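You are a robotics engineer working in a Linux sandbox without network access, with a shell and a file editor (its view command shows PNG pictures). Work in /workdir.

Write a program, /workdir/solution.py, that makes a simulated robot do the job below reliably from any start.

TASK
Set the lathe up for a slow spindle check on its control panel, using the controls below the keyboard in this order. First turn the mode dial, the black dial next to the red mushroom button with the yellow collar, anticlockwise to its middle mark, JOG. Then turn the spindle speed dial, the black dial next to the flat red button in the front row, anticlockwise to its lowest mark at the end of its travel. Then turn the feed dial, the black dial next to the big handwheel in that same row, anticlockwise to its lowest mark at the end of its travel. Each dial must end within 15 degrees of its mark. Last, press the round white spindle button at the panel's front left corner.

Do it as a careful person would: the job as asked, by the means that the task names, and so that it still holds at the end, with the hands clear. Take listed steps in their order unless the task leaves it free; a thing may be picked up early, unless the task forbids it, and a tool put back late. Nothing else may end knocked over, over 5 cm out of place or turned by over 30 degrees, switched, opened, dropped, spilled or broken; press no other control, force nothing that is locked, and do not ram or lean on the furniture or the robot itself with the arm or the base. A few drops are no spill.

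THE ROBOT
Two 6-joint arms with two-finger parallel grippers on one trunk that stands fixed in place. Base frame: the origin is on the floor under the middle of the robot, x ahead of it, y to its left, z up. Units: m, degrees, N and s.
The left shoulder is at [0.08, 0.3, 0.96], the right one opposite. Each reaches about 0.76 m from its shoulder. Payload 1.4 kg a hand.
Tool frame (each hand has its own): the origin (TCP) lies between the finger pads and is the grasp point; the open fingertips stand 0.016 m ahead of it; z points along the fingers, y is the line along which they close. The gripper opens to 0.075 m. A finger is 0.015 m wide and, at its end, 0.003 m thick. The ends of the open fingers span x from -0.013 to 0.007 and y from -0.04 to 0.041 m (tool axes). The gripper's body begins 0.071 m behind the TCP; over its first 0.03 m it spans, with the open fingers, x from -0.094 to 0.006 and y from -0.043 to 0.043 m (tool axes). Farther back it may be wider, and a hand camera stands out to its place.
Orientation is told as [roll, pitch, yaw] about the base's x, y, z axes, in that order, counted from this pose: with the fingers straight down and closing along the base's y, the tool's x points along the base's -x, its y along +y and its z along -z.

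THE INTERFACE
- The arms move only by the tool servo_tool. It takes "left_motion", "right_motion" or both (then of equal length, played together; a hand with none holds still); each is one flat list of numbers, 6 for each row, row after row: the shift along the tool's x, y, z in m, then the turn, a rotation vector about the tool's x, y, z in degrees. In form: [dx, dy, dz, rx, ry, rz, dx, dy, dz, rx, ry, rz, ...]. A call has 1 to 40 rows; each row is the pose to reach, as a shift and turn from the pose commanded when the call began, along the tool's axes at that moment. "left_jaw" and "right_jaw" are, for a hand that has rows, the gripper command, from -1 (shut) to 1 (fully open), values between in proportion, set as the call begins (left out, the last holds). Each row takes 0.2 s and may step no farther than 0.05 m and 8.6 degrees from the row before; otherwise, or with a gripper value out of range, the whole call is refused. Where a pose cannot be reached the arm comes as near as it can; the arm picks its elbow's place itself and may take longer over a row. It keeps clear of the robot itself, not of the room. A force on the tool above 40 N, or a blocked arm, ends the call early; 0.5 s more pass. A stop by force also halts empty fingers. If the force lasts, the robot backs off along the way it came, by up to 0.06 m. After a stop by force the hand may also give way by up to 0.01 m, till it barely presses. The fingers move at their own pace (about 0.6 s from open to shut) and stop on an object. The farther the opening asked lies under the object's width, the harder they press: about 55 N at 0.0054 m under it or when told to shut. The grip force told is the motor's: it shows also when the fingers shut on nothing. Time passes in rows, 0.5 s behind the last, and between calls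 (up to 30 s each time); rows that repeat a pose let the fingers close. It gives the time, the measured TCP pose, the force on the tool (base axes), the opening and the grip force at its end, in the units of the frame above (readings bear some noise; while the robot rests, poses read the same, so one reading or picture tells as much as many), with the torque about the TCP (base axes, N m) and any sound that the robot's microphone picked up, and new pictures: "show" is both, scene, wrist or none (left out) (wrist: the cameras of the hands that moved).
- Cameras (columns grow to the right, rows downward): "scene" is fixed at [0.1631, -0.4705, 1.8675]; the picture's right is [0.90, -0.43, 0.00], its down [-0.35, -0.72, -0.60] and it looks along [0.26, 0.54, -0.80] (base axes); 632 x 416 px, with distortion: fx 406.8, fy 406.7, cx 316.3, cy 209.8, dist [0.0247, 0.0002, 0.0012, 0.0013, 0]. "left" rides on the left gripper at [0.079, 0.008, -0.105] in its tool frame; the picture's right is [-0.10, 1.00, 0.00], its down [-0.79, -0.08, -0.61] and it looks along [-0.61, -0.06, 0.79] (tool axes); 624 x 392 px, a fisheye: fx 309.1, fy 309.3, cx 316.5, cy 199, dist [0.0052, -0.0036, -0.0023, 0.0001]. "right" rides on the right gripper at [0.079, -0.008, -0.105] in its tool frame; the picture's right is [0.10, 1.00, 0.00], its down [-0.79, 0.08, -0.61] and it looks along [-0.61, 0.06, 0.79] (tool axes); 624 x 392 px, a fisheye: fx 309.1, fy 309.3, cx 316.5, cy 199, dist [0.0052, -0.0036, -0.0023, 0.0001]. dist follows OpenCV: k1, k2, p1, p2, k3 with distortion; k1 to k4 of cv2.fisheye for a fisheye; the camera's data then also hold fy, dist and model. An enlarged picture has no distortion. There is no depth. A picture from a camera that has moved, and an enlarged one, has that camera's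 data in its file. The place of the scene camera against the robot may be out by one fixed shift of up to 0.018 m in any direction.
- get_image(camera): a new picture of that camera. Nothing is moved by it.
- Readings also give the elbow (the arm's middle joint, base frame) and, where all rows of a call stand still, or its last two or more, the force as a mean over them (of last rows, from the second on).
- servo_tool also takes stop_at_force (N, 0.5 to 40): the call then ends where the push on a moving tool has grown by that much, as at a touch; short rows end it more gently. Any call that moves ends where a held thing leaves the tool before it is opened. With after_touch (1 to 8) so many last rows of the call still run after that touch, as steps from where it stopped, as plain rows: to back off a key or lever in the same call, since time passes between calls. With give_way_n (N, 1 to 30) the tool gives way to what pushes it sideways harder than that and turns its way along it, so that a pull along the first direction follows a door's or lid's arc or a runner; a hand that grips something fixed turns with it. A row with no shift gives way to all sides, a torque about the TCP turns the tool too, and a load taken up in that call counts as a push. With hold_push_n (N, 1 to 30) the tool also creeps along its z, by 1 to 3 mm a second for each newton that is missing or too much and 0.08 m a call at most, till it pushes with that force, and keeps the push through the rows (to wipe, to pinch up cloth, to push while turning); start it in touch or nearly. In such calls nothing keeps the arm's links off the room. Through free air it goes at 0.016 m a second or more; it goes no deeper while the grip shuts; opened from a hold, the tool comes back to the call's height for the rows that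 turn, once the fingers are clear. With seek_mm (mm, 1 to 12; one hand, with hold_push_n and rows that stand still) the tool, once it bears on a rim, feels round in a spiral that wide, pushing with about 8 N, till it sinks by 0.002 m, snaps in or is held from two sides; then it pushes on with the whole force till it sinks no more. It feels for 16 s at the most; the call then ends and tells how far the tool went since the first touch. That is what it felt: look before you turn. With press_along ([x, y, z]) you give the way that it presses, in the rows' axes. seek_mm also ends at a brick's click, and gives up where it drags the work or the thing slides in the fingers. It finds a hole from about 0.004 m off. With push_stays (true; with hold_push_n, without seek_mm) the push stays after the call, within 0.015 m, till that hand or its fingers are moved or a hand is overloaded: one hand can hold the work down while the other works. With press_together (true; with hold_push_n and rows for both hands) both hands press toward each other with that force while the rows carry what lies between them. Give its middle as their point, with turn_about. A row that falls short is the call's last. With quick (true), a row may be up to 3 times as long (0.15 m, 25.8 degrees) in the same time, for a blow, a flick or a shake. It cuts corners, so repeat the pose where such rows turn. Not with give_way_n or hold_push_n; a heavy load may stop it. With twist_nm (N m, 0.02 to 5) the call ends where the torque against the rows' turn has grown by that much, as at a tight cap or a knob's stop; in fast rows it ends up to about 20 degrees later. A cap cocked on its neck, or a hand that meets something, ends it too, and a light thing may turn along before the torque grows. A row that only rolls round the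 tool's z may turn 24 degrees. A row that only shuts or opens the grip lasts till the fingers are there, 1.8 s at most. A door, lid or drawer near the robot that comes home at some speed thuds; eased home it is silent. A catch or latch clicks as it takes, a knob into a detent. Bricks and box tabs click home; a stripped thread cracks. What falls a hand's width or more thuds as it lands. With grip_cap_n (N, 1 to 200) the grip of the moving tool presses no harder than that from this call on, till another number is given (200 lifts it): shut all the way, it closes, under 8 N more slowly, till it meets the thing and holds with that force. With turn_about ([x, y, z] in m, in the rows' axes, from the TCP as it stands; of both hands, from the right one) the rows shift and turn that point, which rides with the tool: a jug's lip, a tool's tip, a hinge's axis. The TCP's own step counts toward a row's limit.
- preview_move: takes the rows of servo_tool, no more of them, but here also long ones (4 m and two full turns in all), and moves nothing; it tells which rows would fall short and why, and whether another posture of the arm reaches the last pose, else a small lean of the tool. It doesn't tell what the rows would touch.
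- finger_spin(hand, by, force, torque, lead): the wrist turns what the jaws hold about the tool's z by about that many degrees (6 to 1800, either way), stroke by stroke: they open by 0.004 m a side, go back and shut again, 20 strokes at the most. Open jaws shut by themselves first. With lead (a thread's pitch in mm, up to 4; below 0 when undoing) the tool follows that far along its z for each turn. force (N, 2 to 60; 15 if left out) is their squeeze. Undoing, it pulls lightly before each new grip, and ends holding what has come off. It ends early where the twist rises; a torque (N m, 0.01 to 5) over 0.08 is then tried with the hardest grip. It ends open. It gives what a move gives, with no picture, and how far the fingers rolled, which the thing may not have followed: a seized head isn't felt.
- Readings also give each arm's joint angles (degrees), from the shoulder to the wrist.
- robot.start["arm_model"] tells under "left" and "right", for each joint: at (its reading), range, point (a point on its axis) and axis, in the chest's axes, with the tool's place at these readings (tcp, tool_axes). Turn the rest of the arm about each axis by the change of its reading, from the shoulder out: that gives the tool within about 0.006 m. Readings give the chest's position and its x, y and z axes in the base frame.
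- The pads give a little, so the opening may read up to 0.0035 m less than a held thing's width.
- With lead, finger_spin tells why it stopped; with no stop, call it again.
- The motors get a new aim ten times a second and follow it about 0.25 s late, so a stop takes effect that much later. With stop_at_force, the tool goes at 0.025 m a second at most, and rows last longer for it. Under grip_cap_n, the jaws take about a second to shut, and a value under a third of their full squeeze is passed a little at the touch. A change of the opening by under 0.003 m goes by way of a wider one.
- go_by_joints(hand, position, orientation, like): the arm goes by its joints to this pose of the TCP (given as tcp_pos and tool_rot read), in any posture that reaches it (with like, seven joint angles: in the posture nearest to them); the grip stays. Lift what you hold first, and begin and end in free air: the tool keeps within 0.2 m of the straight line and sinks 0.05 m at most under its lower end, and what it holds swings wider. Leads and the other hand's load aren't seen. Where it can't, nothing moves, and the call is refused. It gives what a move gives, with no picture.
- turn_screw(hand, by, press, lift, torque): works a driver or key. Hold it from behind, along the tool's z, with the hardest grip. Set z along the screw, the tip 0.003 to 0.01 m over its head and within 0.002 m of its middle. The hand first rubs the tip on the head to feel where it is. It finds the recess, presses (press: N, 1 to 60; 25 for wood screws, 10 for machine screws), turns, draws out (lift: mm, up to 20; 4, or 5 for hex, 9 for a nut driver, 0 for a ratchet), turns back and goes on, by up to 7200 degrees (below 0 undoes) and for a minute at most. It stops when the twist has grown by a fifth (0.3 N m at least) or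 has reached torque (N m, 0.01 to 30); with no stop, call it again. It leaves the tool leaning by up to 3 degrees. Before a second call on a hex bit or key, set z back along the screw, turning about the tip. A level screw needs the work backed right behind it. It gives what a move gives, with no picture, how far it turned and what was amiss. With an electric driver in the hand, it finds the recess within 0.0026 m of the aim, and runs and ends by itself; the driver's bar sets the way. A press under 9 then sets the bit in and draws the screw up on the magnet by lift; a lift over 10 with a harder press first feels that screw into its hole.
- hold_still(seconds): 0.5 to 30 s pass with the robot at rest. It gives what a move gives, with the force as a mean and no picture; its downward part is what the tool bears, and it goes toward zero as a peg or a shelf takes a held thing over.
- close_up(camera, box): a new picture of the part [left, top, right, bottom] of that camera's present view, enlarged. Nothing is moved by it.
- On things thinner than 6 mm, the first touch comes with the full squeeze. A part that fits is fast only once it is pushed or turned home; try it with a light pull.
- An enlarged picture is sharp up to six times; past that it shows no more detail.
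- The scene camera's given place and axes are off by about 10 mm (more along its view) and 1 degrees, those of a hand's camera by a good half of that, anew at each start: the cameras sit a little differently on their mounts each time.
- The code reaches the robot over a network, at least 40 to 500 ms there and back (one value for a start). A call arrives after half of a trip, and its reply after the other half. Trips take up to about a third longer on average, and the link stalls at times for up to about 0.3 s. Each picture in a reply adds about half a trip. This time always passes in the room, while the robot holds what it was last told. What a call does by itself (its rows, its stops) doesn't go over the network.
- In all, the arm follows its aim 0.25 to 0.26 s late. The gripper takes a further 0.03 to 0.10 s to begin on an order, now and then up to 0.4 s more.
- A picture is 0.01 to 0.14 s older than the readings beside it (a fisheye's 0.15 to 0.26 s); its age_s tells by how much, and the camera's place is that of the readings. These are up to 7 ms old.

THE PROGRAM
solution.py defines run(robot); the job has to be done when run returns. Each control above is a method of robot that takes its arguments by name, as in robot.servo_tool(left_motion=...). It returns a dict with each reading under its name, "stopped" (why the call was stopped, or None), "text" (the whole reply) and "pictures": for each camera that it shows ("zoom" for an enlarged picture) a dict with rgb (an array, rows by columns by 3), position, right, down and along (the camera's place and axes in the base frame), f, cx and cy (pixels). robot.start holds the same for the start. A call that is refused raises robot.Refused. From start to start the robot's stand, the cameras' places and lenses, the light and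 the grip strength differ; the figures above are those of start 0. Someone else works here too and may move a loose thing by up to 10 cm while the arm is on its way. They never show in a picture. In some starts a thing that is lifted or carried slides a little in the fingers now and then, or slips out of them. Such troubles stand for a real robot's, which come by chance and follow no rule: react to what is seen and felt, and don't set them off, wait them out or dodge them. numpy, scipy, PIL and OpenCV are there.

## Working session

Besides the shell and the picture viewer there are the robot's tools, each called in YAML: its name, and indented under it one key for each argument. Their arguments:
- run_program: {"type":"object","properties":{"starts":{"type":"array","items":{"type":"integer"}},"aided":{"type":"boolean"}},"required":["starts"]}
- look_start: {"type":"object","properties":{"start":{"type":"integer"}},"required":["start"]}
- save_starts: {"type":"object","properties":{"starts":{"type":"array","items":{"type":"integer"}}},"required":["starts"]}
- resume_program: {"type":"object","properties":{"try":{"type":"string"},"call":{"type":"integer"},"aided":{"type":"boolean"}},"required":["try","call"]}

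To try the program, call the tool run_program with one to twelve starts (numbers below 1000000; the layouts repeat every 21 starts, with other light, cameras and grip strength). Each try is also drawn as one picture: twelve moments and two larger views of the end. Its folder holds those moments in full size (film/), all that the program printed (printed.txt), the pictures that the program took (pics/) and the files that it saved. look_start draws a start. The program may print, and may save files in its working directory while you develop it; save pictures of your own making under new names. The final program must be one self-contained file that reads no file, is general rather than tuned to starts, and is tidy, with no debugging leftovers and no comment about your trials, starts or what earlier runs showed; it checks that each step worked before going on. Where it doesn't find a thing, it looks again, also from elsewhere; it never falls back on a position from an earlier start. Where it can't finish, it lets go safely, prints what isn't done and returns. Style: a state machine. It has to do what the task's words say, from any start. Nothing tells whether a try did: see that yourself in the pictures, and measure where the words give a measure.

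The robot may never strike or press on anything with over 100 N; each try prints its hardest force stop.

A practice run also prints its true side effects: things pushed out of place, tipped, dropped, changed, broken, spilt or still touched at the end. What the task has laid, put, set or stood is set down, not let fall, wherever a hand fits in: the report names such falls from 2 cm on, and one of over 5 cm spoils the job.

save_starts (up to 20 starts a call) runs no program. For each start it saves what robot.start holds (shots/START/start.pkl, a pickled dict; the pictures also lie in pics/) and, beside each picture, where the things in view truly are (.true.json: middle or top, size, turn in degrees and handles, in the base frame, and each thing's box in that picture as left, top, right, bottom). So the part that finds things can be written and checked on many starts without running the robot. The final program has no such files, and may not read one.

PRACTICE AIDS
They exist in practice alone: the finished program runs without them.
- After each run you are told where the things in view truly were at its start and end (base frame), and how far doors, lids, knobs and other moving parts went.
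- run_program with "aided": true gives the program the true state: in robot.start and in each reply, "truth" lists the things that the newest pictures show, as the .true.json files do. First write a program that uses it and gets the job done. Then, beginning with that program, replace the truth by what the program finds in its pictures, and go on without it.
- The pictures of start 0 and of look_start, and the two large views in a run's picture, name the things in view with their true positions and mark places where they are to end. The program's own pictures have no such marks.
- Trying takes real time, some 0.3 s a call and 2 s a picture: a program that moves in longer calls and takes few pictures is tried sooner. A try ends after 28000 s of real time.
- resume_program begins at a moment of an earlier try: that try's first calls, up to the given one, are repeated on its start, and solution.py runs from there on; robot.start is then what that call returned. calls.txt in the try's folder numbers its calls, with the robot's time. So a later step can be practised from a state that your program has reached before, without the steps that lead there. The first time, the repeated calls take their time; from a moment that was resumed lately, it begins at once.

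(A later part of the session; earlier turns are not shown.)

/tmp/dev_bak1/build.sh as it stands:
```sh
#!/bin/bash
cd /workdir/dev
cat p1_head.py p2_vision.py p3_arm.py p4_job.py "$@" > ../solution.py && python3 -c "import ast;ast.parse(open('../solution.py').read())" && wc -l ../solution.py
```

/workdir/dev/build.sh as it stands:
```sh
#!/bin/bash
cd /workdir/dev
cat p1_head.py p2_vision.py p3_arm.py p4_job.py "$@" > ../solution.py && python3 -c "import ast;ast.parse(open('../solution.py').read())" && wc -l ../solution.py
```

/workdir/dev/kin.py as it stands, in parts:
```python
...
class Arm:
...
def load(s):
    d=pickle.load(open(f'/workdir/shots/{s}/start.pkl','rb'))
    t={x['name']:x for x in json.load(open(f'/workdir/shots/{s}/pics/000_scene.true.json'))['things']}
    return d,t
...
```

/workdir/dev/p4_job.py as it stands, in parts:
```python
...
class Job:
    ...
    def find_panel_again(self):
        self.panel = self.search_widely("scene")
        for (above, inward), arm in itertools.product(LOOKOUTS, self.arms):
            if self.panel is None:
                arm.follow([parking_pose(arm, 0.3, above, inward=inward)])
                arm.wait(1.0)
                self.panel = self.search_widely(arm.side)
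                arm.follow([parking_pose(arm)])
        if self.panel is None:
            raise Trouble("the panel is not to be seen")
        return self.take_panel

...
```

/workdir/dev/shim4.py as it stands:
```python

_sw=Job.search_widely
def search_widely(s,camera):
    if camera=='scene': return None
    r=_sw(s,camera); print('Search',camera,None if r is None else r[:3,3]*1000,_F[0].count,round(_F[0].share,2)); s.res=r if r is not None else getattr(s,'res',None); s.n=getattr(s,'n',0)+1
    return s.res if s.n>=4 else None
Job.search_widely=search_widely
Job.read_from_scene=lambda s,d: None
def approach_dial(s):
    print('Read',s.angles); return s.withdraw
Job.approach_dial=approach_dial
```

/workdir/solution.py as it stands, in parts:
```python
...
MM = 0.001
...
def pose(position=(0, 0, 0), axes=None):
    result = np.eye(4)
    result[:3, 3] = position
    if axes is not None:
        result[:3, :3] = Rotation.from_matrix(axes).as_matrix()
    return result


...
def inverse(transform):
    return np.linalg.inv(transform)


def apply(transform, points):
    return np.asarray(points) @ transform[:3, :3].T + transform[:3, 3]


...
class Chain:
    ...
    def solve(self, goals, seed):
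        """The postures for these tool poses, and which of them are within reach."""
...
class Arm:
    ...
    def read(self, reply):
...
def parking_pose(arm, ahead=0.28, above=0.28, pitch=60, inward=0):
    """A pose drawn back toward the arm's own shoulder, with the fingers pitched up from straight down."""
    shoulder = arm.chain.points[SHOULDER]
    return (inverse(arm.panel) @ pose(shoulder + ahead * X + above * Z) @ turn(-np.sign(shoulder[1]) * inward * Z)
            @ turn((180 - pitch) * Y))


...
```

run_program:
  starts: [2,13,9]
  aided: true

```text
start 2: the program ran to its end; ended at 18 s after 4 calls; force stops 0; side effects: none; picture: runs/017_start2/film.png
truly, at the start (base frame, m): mode dial middle [0.63, 0.065, 1.147], turned to 120.0 degrees (shut 0.0, open 120.0); spindle speed dial middle [0.587, 0.001, 1.121], turned to 120.0 degrees (shut 0.0, open 120.0); feed dial middle [0.602, -0.066, 1.12], turned to 60.0 degrees (shut 0.0, open 120.0); spindle button middle [0.559, 0.119, 1.113], slid to -0.0 (shut 0.0, open 0.003); route card middle [0.283, -0.325, 0.72], turned -37.0 degrees; ink pad middle [0.413, -0.414, 0.728], turned -45.0 degrees; marker pen middle [0.251, -0.456, 0.729], turned -51.0 degrees; metal sleeve middle [0.173, -0.513, 0.759], turned -45.0 degrees; white wiper cloth middle [0.526, -0.565, 0.723], its own corners [[0.368, -0.58, 0.725], [0.533, -0.721, 0.723], [0.677, -0.554, 0.724], [0.511, -0.413, 0.723]], 100% lying open; jog handwheel middle [0.628, -0.137, 1.122], turned to 0.0 degrees (shut 0.0, open 360.0); feed hold button middle [0.573, 0.061, 1.113], slid to -0.0 (shut 0.0, open 0.003); work tray middle [0.166, -0.541, 0.731], turned -45.0 degrees; emergency stop middle [0.602,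 0.128, 1.152], slid to 0.0 (shut 0.0, open 0.007); air gun middle [0.742, -0.203, 1.03], turned 14.0 degrees; cycle start button middle [0.684, -0.2, 1.133], slid to -0.0 (shut 0.0, open 0.003); air gun trigger middle [0.741, -0.204, 1.055], turned to -0.0 degrees (shut 0.0, open 5.0)
truly, at the end (base frame, m): mode dial middle [0.63, 0.065, 1.147], turned to 120.0 degrees (shut 0.0, open 120.0); spindle speed dial middle [0.587, 0.001, 1.121], turned to 120.0 degrees (shut 0.0, open 120.0); feed dial middle [0.602, -0.066, 1.12], turned to 60.0 degrees (shut 0.0, open 120.0); spindle button middle [0.559, 0.119, 1.113], slid to -0.0 (shut 0.0, open 0.003); emergency stop middle [0.602, 0.128, 1.152], slid to 0.0 (shut 0.0, open 0.007); jog handwheel middle [0.628, -0.137, 1.122], turned to 0.0 degrees (shut 0.0, open 360.0); feed hold button middle [0.573, 0.061, 1.113], slid to -0.0 (shut 0.0, open 0.003); cycle start button middle [0.684, -0.2, 1.133], slid to -0.0 (shut 0.0, open 0.003); work lamp switch middle [0.686, -0.137, 1.15], turned to 90.0 degrees (shut 0.0, open 90.0); jog step dial middle [0.667, -0.063, 1.15], turned to 0.0 degrees (shut 0.0, open 90.0); chuck button middle [0.754, -0.263, 1.115], slid to -0.0 (shut 0.0, open 0.003); air gun trigger middle [0.741, -0.204, 1.055], turned to -0.0 degrees (shut 0.0, open 5.0); air gun middle [0.742, -0.203, 1.03], turned 14.0 degrees; reset button middle [0.795, -0.253, 1.135], slid to -0.0 (shut 0.0, open 0.003)
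truly, parts that move: mode dial turns from 0 (shut) to 120 (open) degrees: 120 at the start, 120 to 120 on the way, 120 at the end; spindle speed dial turns from 0 (shut) to 120 (open) degrees: 120 at the start, 120 to 120 on the way, 120 at the end; feed dial turns from 0 (shut) to 120 (open) degrees: 60 at the start, 60 to 60 on the way, 60 at the end; spindle button slides from 0 (shut) to 3 (open) mm: -0 at the start, -0 to -0 on the way, -0 at the end; jog handwheel turns from 0 (shut) to 360 (open) degrees: 0 at the start, 0 to 0 on the way, 0 at the end; feed hold button slides from 0 (shut) to 3 (open) mm: -0 at the start, -0 to -0 on the way, -0 at the end; emergency stop slides from 0 (shut) to 7 (open) mm: 0 at the start, 0 to 0 on the way, 0 at the end; cycle start button slides from 0 (shut) to 3 (open) mm: -0 at the start, -0 to -0 on the way, -0 at the end
Trouble in find_panel_again: the left arm can't reach there.
Trouble in find_panel_again: the left arm can't reach there.
Trouble in find_panel_again: the left arm can't reach there.
Trouble in find_panel_again: the left arm can't reach there.
Trouble in find_panel_again: the left arm can't reach there.
Trouble in find_panel_again: the left arm can't reach there.
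Trouble in find_panel_again: the left arm can't reach there.
Not done: the mode dial is not set; the speed dial is not set; the feed dial is not set; the spindle button is not pressed.

start 13: the program ran to its end; ended at 17 s after 4 calls; force stops 0; side effects: none; picture: runs/017_start13/film.png
truly, at the start (base frame, m): mode dial middle [0.63, -0.005, 1.147], turned to 120.0 degrees (shut 0.0, open 120.0); spindle speed dial middle [0.587, -0.07, 1.121], turned to 120.0 degrees (shut 0.0, open 120.0); feed dial middle [0.602, -0.136, 1.12], turned to 60.0 degrees (shut 0.0, open 120.0); spindle button middle [0.559, 0.049, 1.113], slid to -0.0 (shut 0.0, open 0.003); route card middle [0.283, -0.396, 0.72], turned -37.0 degrees; ink pad middle [0.413, -0.485, 0.728], turned -45.0 degrees; marker pen middle [0.251, -0.527, 0.729], turned -51.0 degrees; jog handwheel middle [0.628, -0.208, 1.122], turned to 0.0 degrees (shut 0.0, open 360.0); air gun middle [0.742, -0.274, 1.03], turned 14.0 degrees; cycle start button middle [0.684, -0.27, 1.133], slid to -0.0 (shut 0.0, open 0.003); air gun trigger middle [0.741, -0.275, 1.055], turned to -0.0 degrees (shut 0.0, open 5.0); white wiper cloth middle [0.526, -0.636, 0.723], its own corners [[0.368, -0.65, 0.725], [0.533, -0.791, 0.723], [0.677, -0.624, 0.724], [0.511, -0.483, 0.723]], 100% lying open; work lamp switch middle [0.686, -0.208, 1.15], turned to 90.0 degrees (shut 0.0, open 90.0); feed hold button middle [0.573, -0.009, 1.113], slid to -0.0 (shut 0.0, open 0.003); emergency stop middle [0.602, 0.058, 1.152], slid to 0.0 (shut 0.0, open 0.007); jog step dial middle [0.667, -0.133, 1.15], turned to 0.0 degrees (shut 0.0, open 90.0)
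truly, at the end (base frame, m): mode dial middle [0.63, -0.005, 1.147], turned to 120.0 degrees (shut 0.0, open 120.0); spindle speed dial middle [0.587, -0.07, 1.121], turned to 120.0 degrees (shut 0.0, open 120.0); feed dial middle [0.602, -0.136, 1.12], turned to 60.0 degrees (shut 0.0, open 120.0); spindle button middle [0.559, 0.049, 1.113], slid to -0.0 (shut 0.0, open 0.003); jog handwheel middle [0.628, -0.208, 1.122], turned to 0.0 degrees (shut 0.0, open 360.0); cycle start button middle [0.684, -0.27, 1.133], slid to -0.0 (shut 0.0, open 0.003); work lamp switch middle [0.686, -0.208, 1.15], turned to 90.0 degrees (shut 0.0, open 90.0); jog step dial middle [0.667, -0.133, 1.15], turned to 0.0 degrees (shut 0.0, open 90.0); emergency stop middle [0.602, 0.058, 1.152], slid to 0.0 (shut 0.0, open 0.007); feed hold button middle [0.573, -0.009, 1.113], slid to -0.0 (shut 0.0, open 0.003); air gun trigger middle [0.741, -0.275, 1.055], turned to -0.0 degrees (shut 0.0, open 5.0); air gun middle [0.742, -0.274, 1.03], turned 14.0 degrees
truly, parts that move: mode dial turns from 0 (shut) to 120 (open) degrees: 120 at the start, 120 to 120 on the way, 120 at the end; spindle speed dial turns from 0 (shut) to 120 (open) degrees: 120 at the start, 120 to 120 on the way, 120 at the end; feed dial turns from 0 (shut) to 120 (open) degrees: 60 at the start, 60 to 60 on the way, 60 at the end; spindle button slides from 0 (shut) to 3 (open) mm: -0 at the start, -0 to -0 on the way, -0 at the end; jog handwheel turns from 0 (shut) to 360 (open) degrees: 0 at the start, 0 to 0 on the way, 0 at the end; cycle start button slides from 0 (shut) to 3 (open) mm: -0 at the start, -0 to -0 on the way, -0 at the end; air gun trigger turns from 0 (shut) to 5 (open) degrees: -0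 at the start, -0 to -0 on the way, -0 at the end; work lamp switch turns from 0 (shut) to 90 (open) degrees: 90 at the start, 90 to 90 on the way, 90 at the end
Trouble in find_panel_again: the left arm can't reach there.
Trouble in find_panel_again: the left arm can't reach there.
Trouble in find_panel_again: the left arm can't reach there.
Trouble in find_panel_again: the left arm can't reach there.
Trouble in find_panel_again: the left arm can't reach there.
Trouble in find_panel_again: the left arm can't reach there.
Trouble in find_panel_again: the left arm can't reach there.
Not done: the mode dial is not set; the speed dial is not set; the feed dial is not set; the spindle button is not pressed.

start 9: the program ran to its end; ended at 17 s after 4 calls; force stops 0; side effects: none; picture: runs/017_start9/film.png
truly, at the start (base frame, m): mode dial middle [0.594, 0.03, 1.147], turned to 120.0 degrees (shut 0.0, open 120.0); spindle speed dial middle [0.552, -0.035, 1.121], turned to 120.0 degrees (shut 0.0, open 120.0); feed dial middle [0.567, -0.101, 1.12], turned to 60.0 degrees (shut 0.0, open 120.0); spindle button middle [0.523, 0.084, 1.113], slid to -0.0 (shut 0.0, open 0.003); ink pad middle [0.378, -0.449, 0.728], turned -45.0 degrees; route card middle [0.247, -0.361, 0.72], turned -37.0 degrees; marker pen middle [0.216, -0.491, 0.729], turned -51.0 degrees; jog handwheel middle [0.593, -0.173, 1.122], turned to 0.0 degrees (shut 0.0, open 360.0); air gun middle [0.706, -0.239, 1.03], turned 14.0 degrees; white wiper cloth middle [0.491, -0.601, 0.723], its own corners [[0.332, -0.615, 0.725], [0.498, -0.756, 0.723], [0.641, -0.589, 0.724], [0.476, -0.448, 0.723]], 100% lying open; air gun trigger middle [0.705, -0.239, 1.055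], turned to -0.0 degrees (shut 0.0, open 5.0); cycle start button middle [0.648, -0.235, 1.133], slid to -0.0 (shut 0.0, open 0.003); emergency stop middle [0.567, 0.093, 1.152], slid to 0.0 (shut 0.0, open 0.007); feed hold button middle [0.538, 0.026, 1.113], slid to -0.0 (shut 0.0, open 0.003); work lamp switch middle [0.65, -0.173, 1.15], turned to 90.0 degrees (shut 0.0, open 90.0); jog step dial middle [0.631, -0.098, 1.15], turned to 0.0 degrees (shut 0.0, open 90.0)
truly, at the end (base frame, m): mode dial middle [0.594, 0.03, 1.147], turned to 120.0 degrees (shut 0.0, open 120.0); spindle speed dial middle [0.552, -0.035, 1.121], turned to 120.0 degrees (shut 0.0, open 120.0); feed dial middle [0.567, -0.101, 1.12], turned to 60.0 degrees (shut 0.0, open 120.0); spindle button middle [0.523, 0.084, 1.113], slid to -0.0 (shut 0.0, open 0.003); jog handwheel middle [0.593, -0.173, 1.122], turned to 0.0 degrees (shut 0.0, open 360.0); emergency stop middle [0.567, 0.093, 1.152], slid to 0.0 (shut 0.0, open 0.007); cycle start button middle [0.648, -0.235, 1.133], slid to -0.0 (shut 0.0, open 0.003); work lamp switch middle [0.65, -0.173, 1.15], turned to 90.0 degrees (shut 0.0, open 90.0); feed hold button middle [0.538, 0.026, 1.113], slid to -0.0 (shut 0.0, open 0.003); jog step dial middle [0.631, -0.098, 1.15], turned to 0.0 degrees (shut 0.0, open 90.0); air gun trigger middle [0.705, -0.239, 1.055], turned to -0.0 degrees (shut 0.0, open 5.0); air gun middle [0.706, -0.239, 1.03], turned 14.0 degrees
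truly, parts that move: mode dial turns from 0 (shut) to 120 (open) degrees: 120 at the start, 120 to 120 on the way, 120 at the end; spindle speed dial turns from 0 (shut) to 120 (open) degrees: 120 at the start, 120 to 120 on the way, 120 at the end; feed dial turns from 0 (shut) to 120 (open) degrees: 60 at the start, 60 to 60 on the way, 60 at the end; spindle button slides from 0 (shut) to 3 (open) mm: -0 at the start, -0 to -0 on the way, -0 at the end; jog handwheel turns from 0 (shut) to 360 (open) degrees: 0 at the start, 0 to 0 on the way, 0 at the end; air gun trigger turns from 0 (shut) to 5 (open) degrees: -0 at the start, -0 to -0 on the way, -0 at the end; cycle start button slides from 0 (shut) to 3 (open) mm: -0 at the start, -0 to -0 on the way, -0 at the end; emergency stop slides from 0 (shut) to 7 (open) mm: 0 at the start, 0 to 0 on the way, 0 at the end
Trouble in find_panel_again: the left arm can't reach there.
Trouble in find_panel_again: the left arm can't reach there.
Trouble in find_panel_again: the left arm can't reach there.
Trouble in find_panel_again: the left arm can't reach there.
Trouble in find_panel_again: the left arm can't reach there.
Trouble in find_panel_again: the left arm can't reach there.
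Trouble in find_panel_again: the left arm can't reach there.
Not done: the mode dial is not set; the speed dial is not set; the feed dial is not set; the spindle button is not pressed.
```

```bash
cd /workdir/dev; ./build.sh >/dev/null; cat > t11.py <<'E'
exec(open('../solution.py').read())
import kin
np.set_printoptions(suppress=True,precision=0,linewidth=200)
class R: pass
d,t=kin.load(2); r=R(); r.start=d
a=Arm(r,'left'); print(a.chain.low,a.chain.high)
a.posture=a.chain.solve(parking_pose(a),a.posture)[0][0]; print('park',a.posture)
for ahead,above,pitch,inw in itertools.product((0.28,0.32),(0.32,0.36,0.40),(60,75,85),(20,)):
    T=parking_pose(a,ahead,above,pitch,inw); q,ok=a.chain.solve(T,a.posture)
    cam=T@inverse(a.tool_in_camera); pan=pose(t['mode dial']['pivot'],kin.PR)
    pts=apply(inverse(cam)@pan,np.array([[-100,-90,0],[290,-90,0],[-100,240,0],[290,240,0]])*MM)
    th=np.arctan2(np.hypot(pts[:,0],pts[:,1]),pts[:,2]); px=309*th[:,None]*pts[:,:2]/np.hypot(pts[:,0],pts[:,1])[:,None]+(316,199)
    print(ahead,above,pitch,inw,ok[0],q[0],'cam',cam[:3,3]*1000,px.ravel())
E
python3 t11.py
```

```text
[-148.  -88.   16.  -88.    2. -118.] [173. 118. 175.  88. 178. 118.]
park [  0. -17.  73.  64.  90.   0.]
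0.28 0.32 60 20 True [-13.  -3.  47.  81.  62. -18.] cam [ 238.  353. 1263.] [238.  32. 130. 104. 367. 141. 238. 157.]
0.28 0.32 75 20 True [-18. -21.  78.  52.  54. -11.] cam [ 247.  350. 1230.] [224. -23. 114.  52. 363.  78. 230.  92.]
0.28 0.32 85 20 True [-20. -30.  95.  32.  50.  -4.] cam [ 257.  346. 1209.] [212. -60. 100.  18. 360.  36. 222.  48.]
0.28 0.36 60 20 False [-13.  24.  16.  88.  62. -18.] cam [ 238.  353. 1303.] [238.   4. 130.  86. 365. 121. 237. 142.]
0.28 0.36 75 20 True [-18. -13.  60.  62.  54. -11.] cam [ 247.  350. 1270.] [222. -53. 112.  34. 361.  57. 228.  77.]
0.28 0.36 85 20 True [-20. -24.  80.  40.  50.  -4.] cam [ 257.  346. 1249.] [209. -92.  97.  -0. 359.  14. 220.  34.]
0.28 0.4 60 20 False [-13.  35.  16.  88.  62. -17.] cam [ 238.  353. 1343.] [237. -21. 130.  70. 364. 101. 236. 128.]
0.28 0.4 75 20 True [-18.   5.  21.  82.  54. -11.] cam [ 247.  350. 1310.] [220. -80. 111.  16. 359.  37. 226.  62.]
0.28 0.4 85 20 True [-20. -16.  62.  50.  50.  -4.] cam [ 257.  346. 1289.] [ 206. -121.   94.  -18.  357.   -7.  217.   19.]
0.32 0.32 60 20 True [-10.   5.  38.  81.  64. -16.] cam [ 278.  353. 1263.] [217.  22. 115. 103. 362. 141. 229. 157.]
0.32 0.32 75 20 True [-14. -15.  75.  48.  57. -10.] cam [ 287.  350. 1230.] [200. -30.  98.  53. 358.  79. 220.  93.]
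0.32 0.32 85 20 True [-16. -23.  92.  27.  54.  -4.] cam [ 297.  346. 1209.] [186. -64.  83.  22. 355.  37. 212.  51.]
0.32 0.36 60 20 False [-10.  28.  16.  88.  64. -16.] cam [ 278.  353. 1303.] [217.  -7. 115.  85. 360. 119. 228. 142.]
0.32 0.36 75 20 True [-14.  -6.  55.  59.  57. -10.] cam [ 287.  350. 1270.] [198. -62.  96.  35. 356.  57. 218.  78.]
0.32 0.36 85 20 True [-16. -18.  77.  36.  54.  -4.] cam [ 297.  346. 1249.] [182. -98.  80.   3. 353.  14. 210.  35.]
0.32 0.4 60 20 False [-10.  37.  16.  88.  64. -16.] cam [ 278.  353. 1343.] [218. -33. 115.  67. 358.  97. 227. 127.]
0.32 0.4 75 20 False [-14.  21.  16.  88.  57. -10.] cam [ 287.  350. 1310.] [198. -91.  95.  17. 354.  34. 216.  63.]
0.32 0.4 85 20 True [-16.  -9.  58.  47.  54.  -4.] cam [ 297.  346. 1289.] [ 180. -130.   77.  -16.  351.   -9.  207.   20.]
```

```bash
cd /workdir/dev; sed -i 's/^LOOKOUTS = .*/LOOKOUTS = ((0.31, 15), (0.28, 25))/; s/parking_pose(arm, 0.3, above, inward=inward)/parking_pose(arm, above=above, inward=inward)/' p4_job.py; ./build.sh shim.py shim4.py
```

```text
1066 ../solution.py
```

run_program:
  starts: [2,13,9]
  aided: true

```text
start 2: the program ran to its end; ended at 87 s after 25 calls; force stops 0; side effects: none; picture: runs/018_start2/film.png
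truly, at the start (base frame, m): mode dial middle [0.63, 0.065, 1.147], turned to 120.0 degrees (shut 0.0, open 120.0); spindle speed dial middle [0.587, 0.001, 1.121], turned to 120.0 degrees (shut 0.0, open 120.0); feed dial middle [0.602, -0.066, 1.12], turned to 60.0 degrees (shut 0.0, open 120.0); spindle button middle [0.559, 0.119, 1.113], slid to -0.0 (shut 0.0, open 0.003); route card middle [0.283, -0.325, 0.72], turned -37.0 degrees; ink pad middle [0.413, -0.414, 0.728], turned -45.0 degrees; marker pen middle [0.251, -0.456, 0.729], turned -51.0 degrees; metal sleeve middle [0.173, -0.513, 0.759], turned -45.0 degrees; white wiper cloth middle [0.526, -0.565, 0.723], its own corners [[0.368, -0.58, 0.725], [0.533, -0.721, 0.723], [0.677, -0.554, 0.724], [0.511, -0.413, 0.723]], 100% lying open; jog handwheel middle [0.628, -0.137, 1.122], turned to 0.0 degrees (shut 0.0, open 360.0); feed hold button middle [0.573, 0.061, 1.113], slid to -0.0 (shut 0.0, open 0.003); work tray middle [0.166, -0.541, 0.731], turned -45.0 degrees; emergency stop middle [0.602, 0.128, 1.152], slid to 0.0 (shut 0.0, open 0.007); air gun middle [0.742, -0.203, 1.03], turned 14.0 degrees; cycle start button middle [0.684, -0.2, 1.133], slid to -0.0 (shut 0.0, open 0.003); air gun trigger middle [0.741, -0.204, 1.055], turned to -0.0 degrees (shut 0.0, open 5.0)
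truly, at the end (base frame, m): mode dial middle [0.63, 0.065, 1.147], turned to 120.0 degrees (shut 0.0, open 120.0); spindle speed dial middle [0.587, 0.001, 1.121], turned to 120.0 degrees (shut 0.0, open 120.0); feed dial middle [0.602, -0.066, 1.12], turned to 60.0 degrees (shut 0.0, open 120.0); spindle button middle [0.559, 0.119, 1.113], slid to -0.0 (shut 0.0, open 0.003); emergency stop middle [0.602, 0.128, 1.152], slid to 0.0 (shut 0.0, open 0.007); jog handwheel middle [0.628, -0.137, 1.122], turned to 0.0 degrees (shut 0.0, open 360.0); feed hold button middle [0.573, 0.061, 1.113], slid to -0.0 (shut 0.0, open 0.003); cycle start button middle [0.684, -0.2, 1.133], slid to -0.0 (shut 0.0, open 0.003); work lamp switch middle [0.686, -0.137, 1.15], turned to 90.0 degrees (shut 0.0, open 90.0); jog step dial middle [0.667, -0.063, 1.15], turned to 0.0 degrees (shut 0.0, open 90.0); chuck button middle [0.754, -0.263, 1.115], slid to -0.0 (shut 0.0, open 0.003); air gun trigger middle [0.741, -0.204, 1.055], turned to -0.0 degrees (shut 0.0, open 5.0); air gun middle [0.742, -0.203, 1.03], turned 14.0 degrees; reset button middle [0.795, -0.253, 1.135], slid to -0.0 (shut 0.0, open 0.003)
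truly, parts that move: mode dial turns from 0 (shut) to 120 (open) degrees: 120 at the start, 120 to 120 on the way, 120 at the end; spindle speed dial turns from 0 (shut) to 120 (open) degrees: 120 at the start, 120 to 120 on the way, 120 at the end; feed dial turns from 0 (shut) to 120 (open) degrees: 60 at the start, 60 to 60 on the way, 60 at the end; spindle button slides from 0 (shut) to 3 (open) mm: -0 at the start, -0 to -0 on the way, -0 at the end; jog handwheel turns from 0 (shut) to 360 (open) degrees: 0 at the start, 0 to 0 on the way, 0 at the end; feed hold button slides from 0 (shut) to 3 (open) mm: -0 at the start, -0 to -0 on the way, -0 at the end; emergency stop slides from 0 (shut) to 7 (open) mm: 0 at the start, 0 to 0 on the way, 0 at the end; cycle start button slides from 0 (shut) to 3 (open) mm: -0 at the start, -0 to -0 on the way, -0 at the end
Search left [ 634.6   61.8 1164.4] 51 0.93
Search right [ 640.5   70.3 1169.9] 64 0.97
Search left [ 632.7   63.2 1164.0] 36 0.9
Search right [ 637.7   69.1 1167.8] 54 0.96
Read {'mode': np.float64(59.447429190854834)}
Not done: the mode dial is not set; the speed dial is not set; the feed dial is not set; the spindle button is not pressed.

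start 13: the program ran to its end; ended at 85 s after 25 calls; force stops 0; side effects: none; picture: runs/018_start13/film.png
truly, at the start (base frame, m): mode dial middle [0.63, -0.005, 1.147], turned to 120.0 degrees (shut 0.0, open 120.0); spindle speed dial middle [0.587, -0.07, 1.121], turned to 120.0 degrees (shut 0.0, open 120.0); feed dial middle [0.602, -0.136, 1.12], turned to 60.0 degrees (shut 0.0, open 120.0); spindle button middle [0.559, 0.049, 1.113], slid to -0.0 (shut 0.0, open 0.003); route card middle [0.283, -0.396, 0.72], turned -37.0 degrees; ink pad middle [0.413, -0.485, 0.728], turned -45.0 degrees; marker pen middle [0.251, -0.527, 0.729], turned -51.0 degrees; jog handwheel middle [0.628, -0.208, 1.122], turned to 0.0 degrees (shut 0.0, open 360.0); air gun middle [0.742, -0.274, 1.03], turned 14.0 degrees; cycle start button middle [0.684, -0.27, 1.133], slid to -0.0 (shut 0.0, open 0.003); air gun trigger middle [0.741, -0.275, 1.055], turned to -0.0 degrees (shut 0.0, open 5.0); white wiper cloth middle [0.526, -0.636, 0.723], its own corners [[0.368, -0.65, 0.725], [0.533, -0.791, 0.723], [0.677, -0.624, 0.724], [0.511, -0.483, 0.723]], 100% lying open; work lamp switch middle [0.686, -0.208, 1.15], turned to 90.0 degrees (shut 0.0, open 90.0); feed hold button middle [0.573, -0.009, 1.113], slid to -0.0 (shut 0.0, open 0.003); emergency stop middle [0.602, 0.058, 1.152], slid to 0.0 (shut 0.0, open 0.007); jog step dial middle [0.667, -0.133, 1.15], turned to 0.0 degrees (shut 0.0, open 90.0)
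truly, at the end (base frame, m): mode dial middle [0.63, -0.005, 1.147], turned to 120.0 degrees (shut 0.0, open 120.0); spindle speed dial middle [0.587, -0.07, 1.121], turned to 120.0 degrees (shut 0.0, open 120.0); feed dial middle [0.602, -0.136, 1.12], turned to 60.0 degrees (shut 0.0, open 120.0); spindle button middle [0.559, 0.049, 1.113], slid to -0.0 (shut 0.0, open 0.003); jog handwheel middle [0.628, -0.208, 1.122], turned to 0.0 degrees (shut 0.0, open 360.0); cycle start button middle [0.684, -0.27, 1.133], slid to -0.0 (shut 0.0, open 0.003); work lamp switch middle [0.686, -0.208, 1.15], turned to 90.0 degrees (shut 0.0, open 90.0); jog step dial middle [0.667, -0.133, 1.15], turned to 0.0 degrees (shut 0.0, open 90.0); emergency stop middle [0.602, 0.058, 1.152], slid to 0.0 (shut 0.0, open 0.007); feed hold button middle [0.573, -0.009, 1.113], slid to -0.0 (shut 0.0, open 0.003); air gun trigger middle [0.741, -0.275, 1.055], turned to -0.0 degrees (shut 0.0, open 5.0); air gun middle [0.742, -0.274, 1.03], turned 14.0 degrees
truly, parts that move: mode dial turns from 0 (shut) to 120 (open) degrees: 120 at the start, 120 to 120 on the way, 120 at the end; spindle speed dial turns from 0 (shut) to 120 (open) degrees: 120 at the start, 120 to 120 on the way, 120 at the end; feed dial turns from 0 (shut) to 120 (open) degrees: 60 at the start, 60 to 60 on the way, 60 at the end; spindle button slides from 0 (shut) to 3 (open) mm: -0 at the start, -0 to -0 on the way, -0 at the end; jog handwheel turns from 0 (shut) to 360 (open) degrees: 0 at the start, 0 to 0 on the way, 0 at the end; cycle start button slides from 0 (shut) to 3 (open) mm: -0 at the start, -0 to -0 on the way, -0 at the end; air gun trigger turns from 0 (shut) to 5 (open) degrees: -0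 at the start, -0 to -0 on the way, -0 at the end; work lamp switch turns from 0 (shut) to 90 (open) degrees: 90 at the start, 90 to 90 on the way, 90 at the end
Search left [ 642.2    2.4 1118.3] 46 0.94
Search right [ 649.4  -23.1 1132.4] 74 0.97
Search left [ 642.6    2.8 1115.9] 30 0.79
Search right [ 649.8  -20.8 1129.4] 66 0.99
Read {'mode': np.float64(59.051304576548326)}
Not done: the mode dial is not set; the speed dial is not set; the feed dial is not set; the spindle button is not pressed.

start 9: the program ran to its end; ended at 86 s after 25 calls; force stops 0; side effects: none; picture: runs/018_start9/film.png
truly, at the start (base frame, m): mode dial middle [0.594, 0.03, 1.147], turned to 120.0 degrees (shut 0.0, open 120.0); spindle speed dial middle [0.552, -0.035, 1.121], turned to 120.0 degrees (shut 0.0, open 120.0); feed dial middle [0.567, -0.101, 1.12], turned to 60.0 degrees (shut 0.0, open 120.0); spindle button middle [0.523, 0.084, 1.113], slid to -0.0 (shut 0.0, open 0.003); ink pad middle [0.378, -0.449, 0.728], turned -45.0 degrees; route card middle [0.247, -0.361, 0.72], turned -37.0 degrees; marker pen middle [0.216, -0.491, 0.729], turned -51.0 degrees; jog handwheel middle [0.593, -0.173, 1.122], turned to 0.0 degrees (shut 0.0, open 360.0); air gun middle [0.706, -0.239, 1.03], turned 14.0 degrees; white wiper cloth middle [0.491, -0.601, 0.723], its own corners [[0.332, -0.615, 0.725], [0.498, -0.756, 0.723], [0.641, -0.589, 0.724], [0.476, -0.448, 0.723]], 100% lying open; air gun trigger middle [0.705, -0.239, 1.055], turned to -0.0 degrees (shut 0.0, open 5.0); cycle start button middle [0.648, -0.235, 1.133], slid to -0.0 (shut 0.0, open 0.003); emergency stop middle [0.567, 0.093, 1.152], slid to 0.0 (shut 0.0, open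 0.007); feed hold button middle [0.538, 0.026, 1.113], slid to -0.0 (shut 0.0, open 0.003); work lamp switch middle [0.65, -0.173, 1.15], turned to 90.0 degrees (shut 0.0, open 90.0); jog step dial middle [0.631, -0.098, 1.15], turned to 0.0 degrees (shut 0.0, open 90.0)
truly, at the end (base frame, m): mode dial middle [0.594, 0.03, 1.147], turned to 120.0 degrees (shut 0.0, open 120.0); spindle speed dial middle [0.552, -0.035, 1.121], turned to 120.0 degrees (shut 0.0, open 120.0); feed dial middle [0.567, -0.101, 1.12], turned to 60.0 degrees (shut 0.0, open 120.0); spindle button middle [0.523, 0.084, 1.113], slid to -0.0 (shut 0.0, open 0.003); jog handwheel middle [0.593, -0.173, 1.122], turned to 0.0 degrees (shut 0.0, open 360.0); emergency stop middle [0.567, 0.093, 1.152], slid to 0.0 (shut 0.0, open 0.007); cycle start button middle [0.648, -0.235, 1.133], slid to -0.0 (shut 0.0, open 0.003); work lamp switch middle [0.65, -0.173, 1.15], turned to 90.0 degrees (shut 0.0, open 90.0); feed hold button middle [0.538, 0.026, 1.113], slid to -0.0 (shut 0.0, open 0.003); jog step dial middle [0.631, -0.098, 1.15], turned to 0.0 degrees (shut 0.0, open 90.0); air gun trigger middle [0.705, -0.239, 1.055], turned to -0.0 degrees (shut 0.0, open 5.0); air gun middle [0.706, -0.239, 1.03], turned 14.0 degrees
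truly, parts that move: mode dial turns from 0 (shut) to 120 (open) degrees: 120 at the start, 120 to 120 on the way, 120 at the end; spindle speed dial turns from 0 (shut) to 120 (open) degrees: 120 at the start, 120 to 120 on the way, 120 at the end; feed dial turns from 0 (shut) to 120 (open) degrees: 60 at the start, 60 to 60 on the way, 60 at the end; spindle button slides from 0 (shut) to 3 (open) mm: -0 at the start, -0 to -0 on the way, -0 at the end; jog handwheel turns from 0 (shut) to 360 (open) degrees: 0 at the start, 0 to 0 on the way, 0 at the end; air gun trigger turns from 0 (shut) to 5 (open) degrees: -0 at the start, -0 to -0 on the way, -0 at the end; cycle start button slides from 0 (shut) to 3 (open) mm: -0 at the start, -0 to -0 on the way, -0 at the end; emergency stop slides from 0 (shut) to 7 (open) mm: 0 at the start, 0 to 0 on the way, 0 at the end
Search left [ 622.6   38.8 1171.9] 43 0.91
Search right [ 597.9   37.6 1144.3] 76 0.97
Search left [ 619.2   40.1 1163.9] 33 0.85
Search right [ 598.0   37.6 1144.6] 67 0.94
Read {'mode': np.float64(59.4424769394406)}
Not done: the mode dial is not set; the speed dial is not set; the feed dial is not set; the spindle button is not pressed.
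```

```bash
cd /workdir/dev; ./build.sh; python3 - <<'E'
import re,ast
s=open('../solution.py').read()
print('long',[i+1 for i,l in enumerate(s.split('\n')) if len(l)>120], 'blank runs',len(re.findall(r'\n{4,}',s)))
t=ast.parse(s)
names=[n.name for n in ast.walk(t) if isinstance(n,(ast.FunctionDef,ast.ClassDef))]+[x.id for n in t.body if isinstance(n,ast.Assign) for tt in n.targets for x in ast.walk(tt) if isinstance(x,ast.Name)]
print('unused',[n for n in set(names) if len(re.findall(r'\b'+n+r'\b',s))<2]); print('open(' in s, 'truth' in s)
E
sed -n '/^DIAL_GOALS/,/# -* planning/p' ../solution.py
```

```text
1003 ../solution.py
long [] blank runs 0
unused []
False False
DIAL_GOALS = {"mode": 0.0, "speed": -60.0, "feed": -60.0}
NEAR_ENOUGH, STILL_ALLOWED = 7.0, 12.0
STROKES_PER_DIAL, TROUBLES_ALLOWED = 7, 6
AMONG_DIALS, SURE_RANGE = np.array([55, -35, 0]) * MM, 0.9
LOOKOUTS = ((0.31, 15), (0.28, 25))
WIDE_BOX, FINGER_BOX = (110, 0, 520, 260), (170, 80, 460, 290)
ASTRIDE, GRIP_FORCE = 30 * MM, 30.0
PRESS_STEP, PRESS_STEPS, STEPS_PAST_CLICK, PRESS_FORCE = 3 * MM, 16, 3, 25.0


class Job:
    """The state machine. Each state is a method that returns the next state."""

    def __init__(self, robot):
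        self.robot = robot
        self.finder = Finder()
        self.arms = [Arm(robot, side) for side in ("left", "right")]
        self.arms_up = False
        self.arm = self.panel = self.stroke = self.over_button = None
        self.angles = {}
        self.dials_left = list(DIAL_GOALS)
        self.strokes = dict.fromkeys(DIAL_GOALS, 0)
        self.troubles = 0
        self.dials_checked = self.pressed = False

    def run(self):
        state = self.find_panel
        while state:
            try:
                state = state()
            except (Trouble, self.robot.Refused) as trouble:
                print(f"Trouble in {state.__name__}: {trouble}.")
                self.troubles += 1
                state = self.recover if self.troubles <= TROUBLES_ALLOWED + 3 else None
        undone = [f"the {dial} dial is not set" for dial in self.dials_left]
        undone += ["the spindle button is not pressed"] * (not self.pressed)
        undone += ["a hand is still over the panel"] * (self.arm is not None)
        print(f"Not done: {'; '.join(undone)}." if undone else "The lathe is set up for the spindle check.")

    # ------------------------------------------------------------ states

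    def next_step(self):
        if self.pressed or self.troubles > TROUBLES_ALLOWED:
            return self.withdraw
        if not self.arms_up:
            return self.raise_arms
        if self.panel is None:
            return self.find_panel_again
        if self.dials_left:
            return self.check_dial
        return self.approach_button if self.dials_checked else self.check_all_dials

    def find_panel(self):
        self.panel = self.search_widely("scene")
        return self.next_step

    def raise_arms(self):
        for arm in self.arms:
            self.calibrate(arm)
            arm.follow([parking_pose(arm, 0.26, 0.08, 30), parking_pose(arm)])
            if gap(arm.where(), parking_pose(arm))[0] > 0.04:
                raise Trouble(f"the {arm.side} hand has not come up")
            self.calibrate(arm)
        self.arms_up = True
        return self.take_panel if self.panel is not None else self.next_step

    def find_panel_again(self):
        self.panel = self.search_widely("scene")
        for (above, inward), arm in itertools.product(LOOKOUTS, self.arms):
            if self.panel is None:
                arm.follow([parking_pose(arm, above=above, inward=inward)])
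                arm.wait(1.0)
                self.panel = self.search_widely(arm.side)
                arm.follow([parking_pose(arm)])
        if self.panel is None:
            raise Trouble("the panel is not to be seen")
        return self.take_panel

    def take_panel(self):
        for arm in self.arms:
            arm.expect_panel(self.panel)
        return self.next_step

    def check_dial(self):
        dial = self.dials_left[0]
        error = abs(self.read_dial(dial) - DIAL_GOALS[dial])
        if error > NEAR_ENOUGH and self.strokes[dial] < STROKES_PER_DIAL:
            return self.approach_dial
        if error > STILL_ALLOWED:
            return self.withdraw
        print(f"The {dial} dial is at its mark, within {error:.0f} degrees.")
        self.dials_left.pop(0)
        return self.next_step

    def approach_dial(self):
        dial = self.dials_left[0]
        self.strokes[dial] += 1
        stroke = self.plan_stroke(self.arms, dial)
        arm = stroke.arm
        if arm is not self.arm:
            self.survey(arm, DIALS[dial])
            self.look(arm)
        # A look at either end of the stroke teaches where the hand will truly be along it.
        for tool in (stroke.tools[-1], stroke.tools[0]):
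            arm.follow([raised(arm, tool, HOVER)], **arm.jaws(ASTRIDE))
            angle = self.read_from_hand(arm, dial)
            if angle is not None:
                self.angles[dial] = angle
        if abs(self.angles[dial] - DIAL_GOALS[dial]) <= NEAR_ENOUGH:
            return self.check_dial
        self.stroke = self.plan_stroke([arm], dial)
        return self.grip_dial

    def grip_dial(self):
        arm = self.arm
        self.come_down(arm, self.stroke.tools[0])
        arm.wait(1.4, grip_cap_n=GRIP_FORCE, **arm.jaws(0))
        if not 0.5 < arm.opening / (BLADE_WIDTH * MM) < 1.7:
            raise Trouble(f"the jaws don't hold the blade; they stand at {arm.opening / MM:.0f} mm")
        return self.turn_dial

    def turn_dial(self):
        self.angles.pop(self.dials_left[0])
        self.arm.follow(self.stroke.tools[1:], pace=0.8)
        return self.release_dial

    def release_dial(self):
        self.let_go(self.arm)
        return self.check_dial

    def check_all_dials(self):
        if self.arm:
            self.survey(self.arm, AMONG_DIALS[:2] / MM)
        errors = {dial: abs(self.read_dial(dial) - goal) for dial, goal in DIAL_GOALS.items()}
        self.dials_left = [dial for dial, error in errors.items() if error > STILL_ALLOWED]
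        self.dials_checked = True
        return self.next_step

    def approach_button(self):
        arm, tool = self.plan_press(self.arms)
        if arm is not self.arm:
            self.survey(arm, SPINDLE_BUTTON)
            self.look(arm)
        arm.follow([raised(arm, tool, HOVER)], grip_cap_n=GRIP_FORCE, **arm.jaws(0))
        self.look(arm)
        _, self.over_button = self.plan_press([arm])
        return self.press_button

    def press_button(self):
        arm = self.arm
        clicks = arm.clicks
        try:
            self.come_down(arm, self.over_button)
            at_rest, steps_left = arm.force, PRESS_STEPS
            while steps_left and abs((arm.force - at_rest) @ arm.panel[:3, 2]) < PRESS_FORCE:
                arm.follow([pose(-PRESS_STEP * Z) @ arm.where()], keep_lead=True)
                steps_left = min(steps_left - 1, STEPS_PAST_CLICK if arm.clicks > clicks else PRESS_STEPS)
        finally:
            on_cap = np.linalg.norm(tip_of(arm.where())[:2] / MM - SPINDLE_BUTTON) < CAP_RADIUS
            self.pressed = on_cap and arm.clicks > clicks
        if not self.pressed:
            raise Trouble("the spindle button has not clicked")
        print("The spindle button is pressed.")
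        arm.follow([pose(0.01 * Z) @ arm.where(), raised(arm, self.over_button, HOVER)], pace=0.8)
        return self.withdraw

    def recover(self):
        if self.arm:
            self.let_go(self.arm)
            self.park()
        return self.next_step

    def withdraw(self):
        self.park()

    # ------------------------------------------------------------ planning
```

```bash
cd /workdir; grep -c "FINGERS None" runs/01[1-8]*/log.txt | tr '\n' ' '; md5sum solution.py
```

```text
runs/011_start1/log.txt:0 runs/011_start3/log.txt:0 runs/011_start7/log.txt:0 runs/012_start1/log.txt:0 runs/012_start10/log.txt:0 runs/012_start3/log.txt:0 runs/012_start4/log.txt:0 runs/012_start5/log.txt:0 runs/013_start1/log.txt:0 runs/013_start5/log.txt:0 runs/013_start6/log.txt:0 runs/016_start0/log.txt:0 runs/016_start13/log.txt:0 runs/016_start2/log.txt:0 runs/017_start13/log.txt:0 runs/017_start2/log.txt:0 runs/017_start9/log.txt:0 runs/018_start13/log.txt:0 runs/018_start2/log.txt:0 runs/018_start9/log.txt:0 0a58e9441c5646f9a3b7614c2681bdd8  solution.py
```

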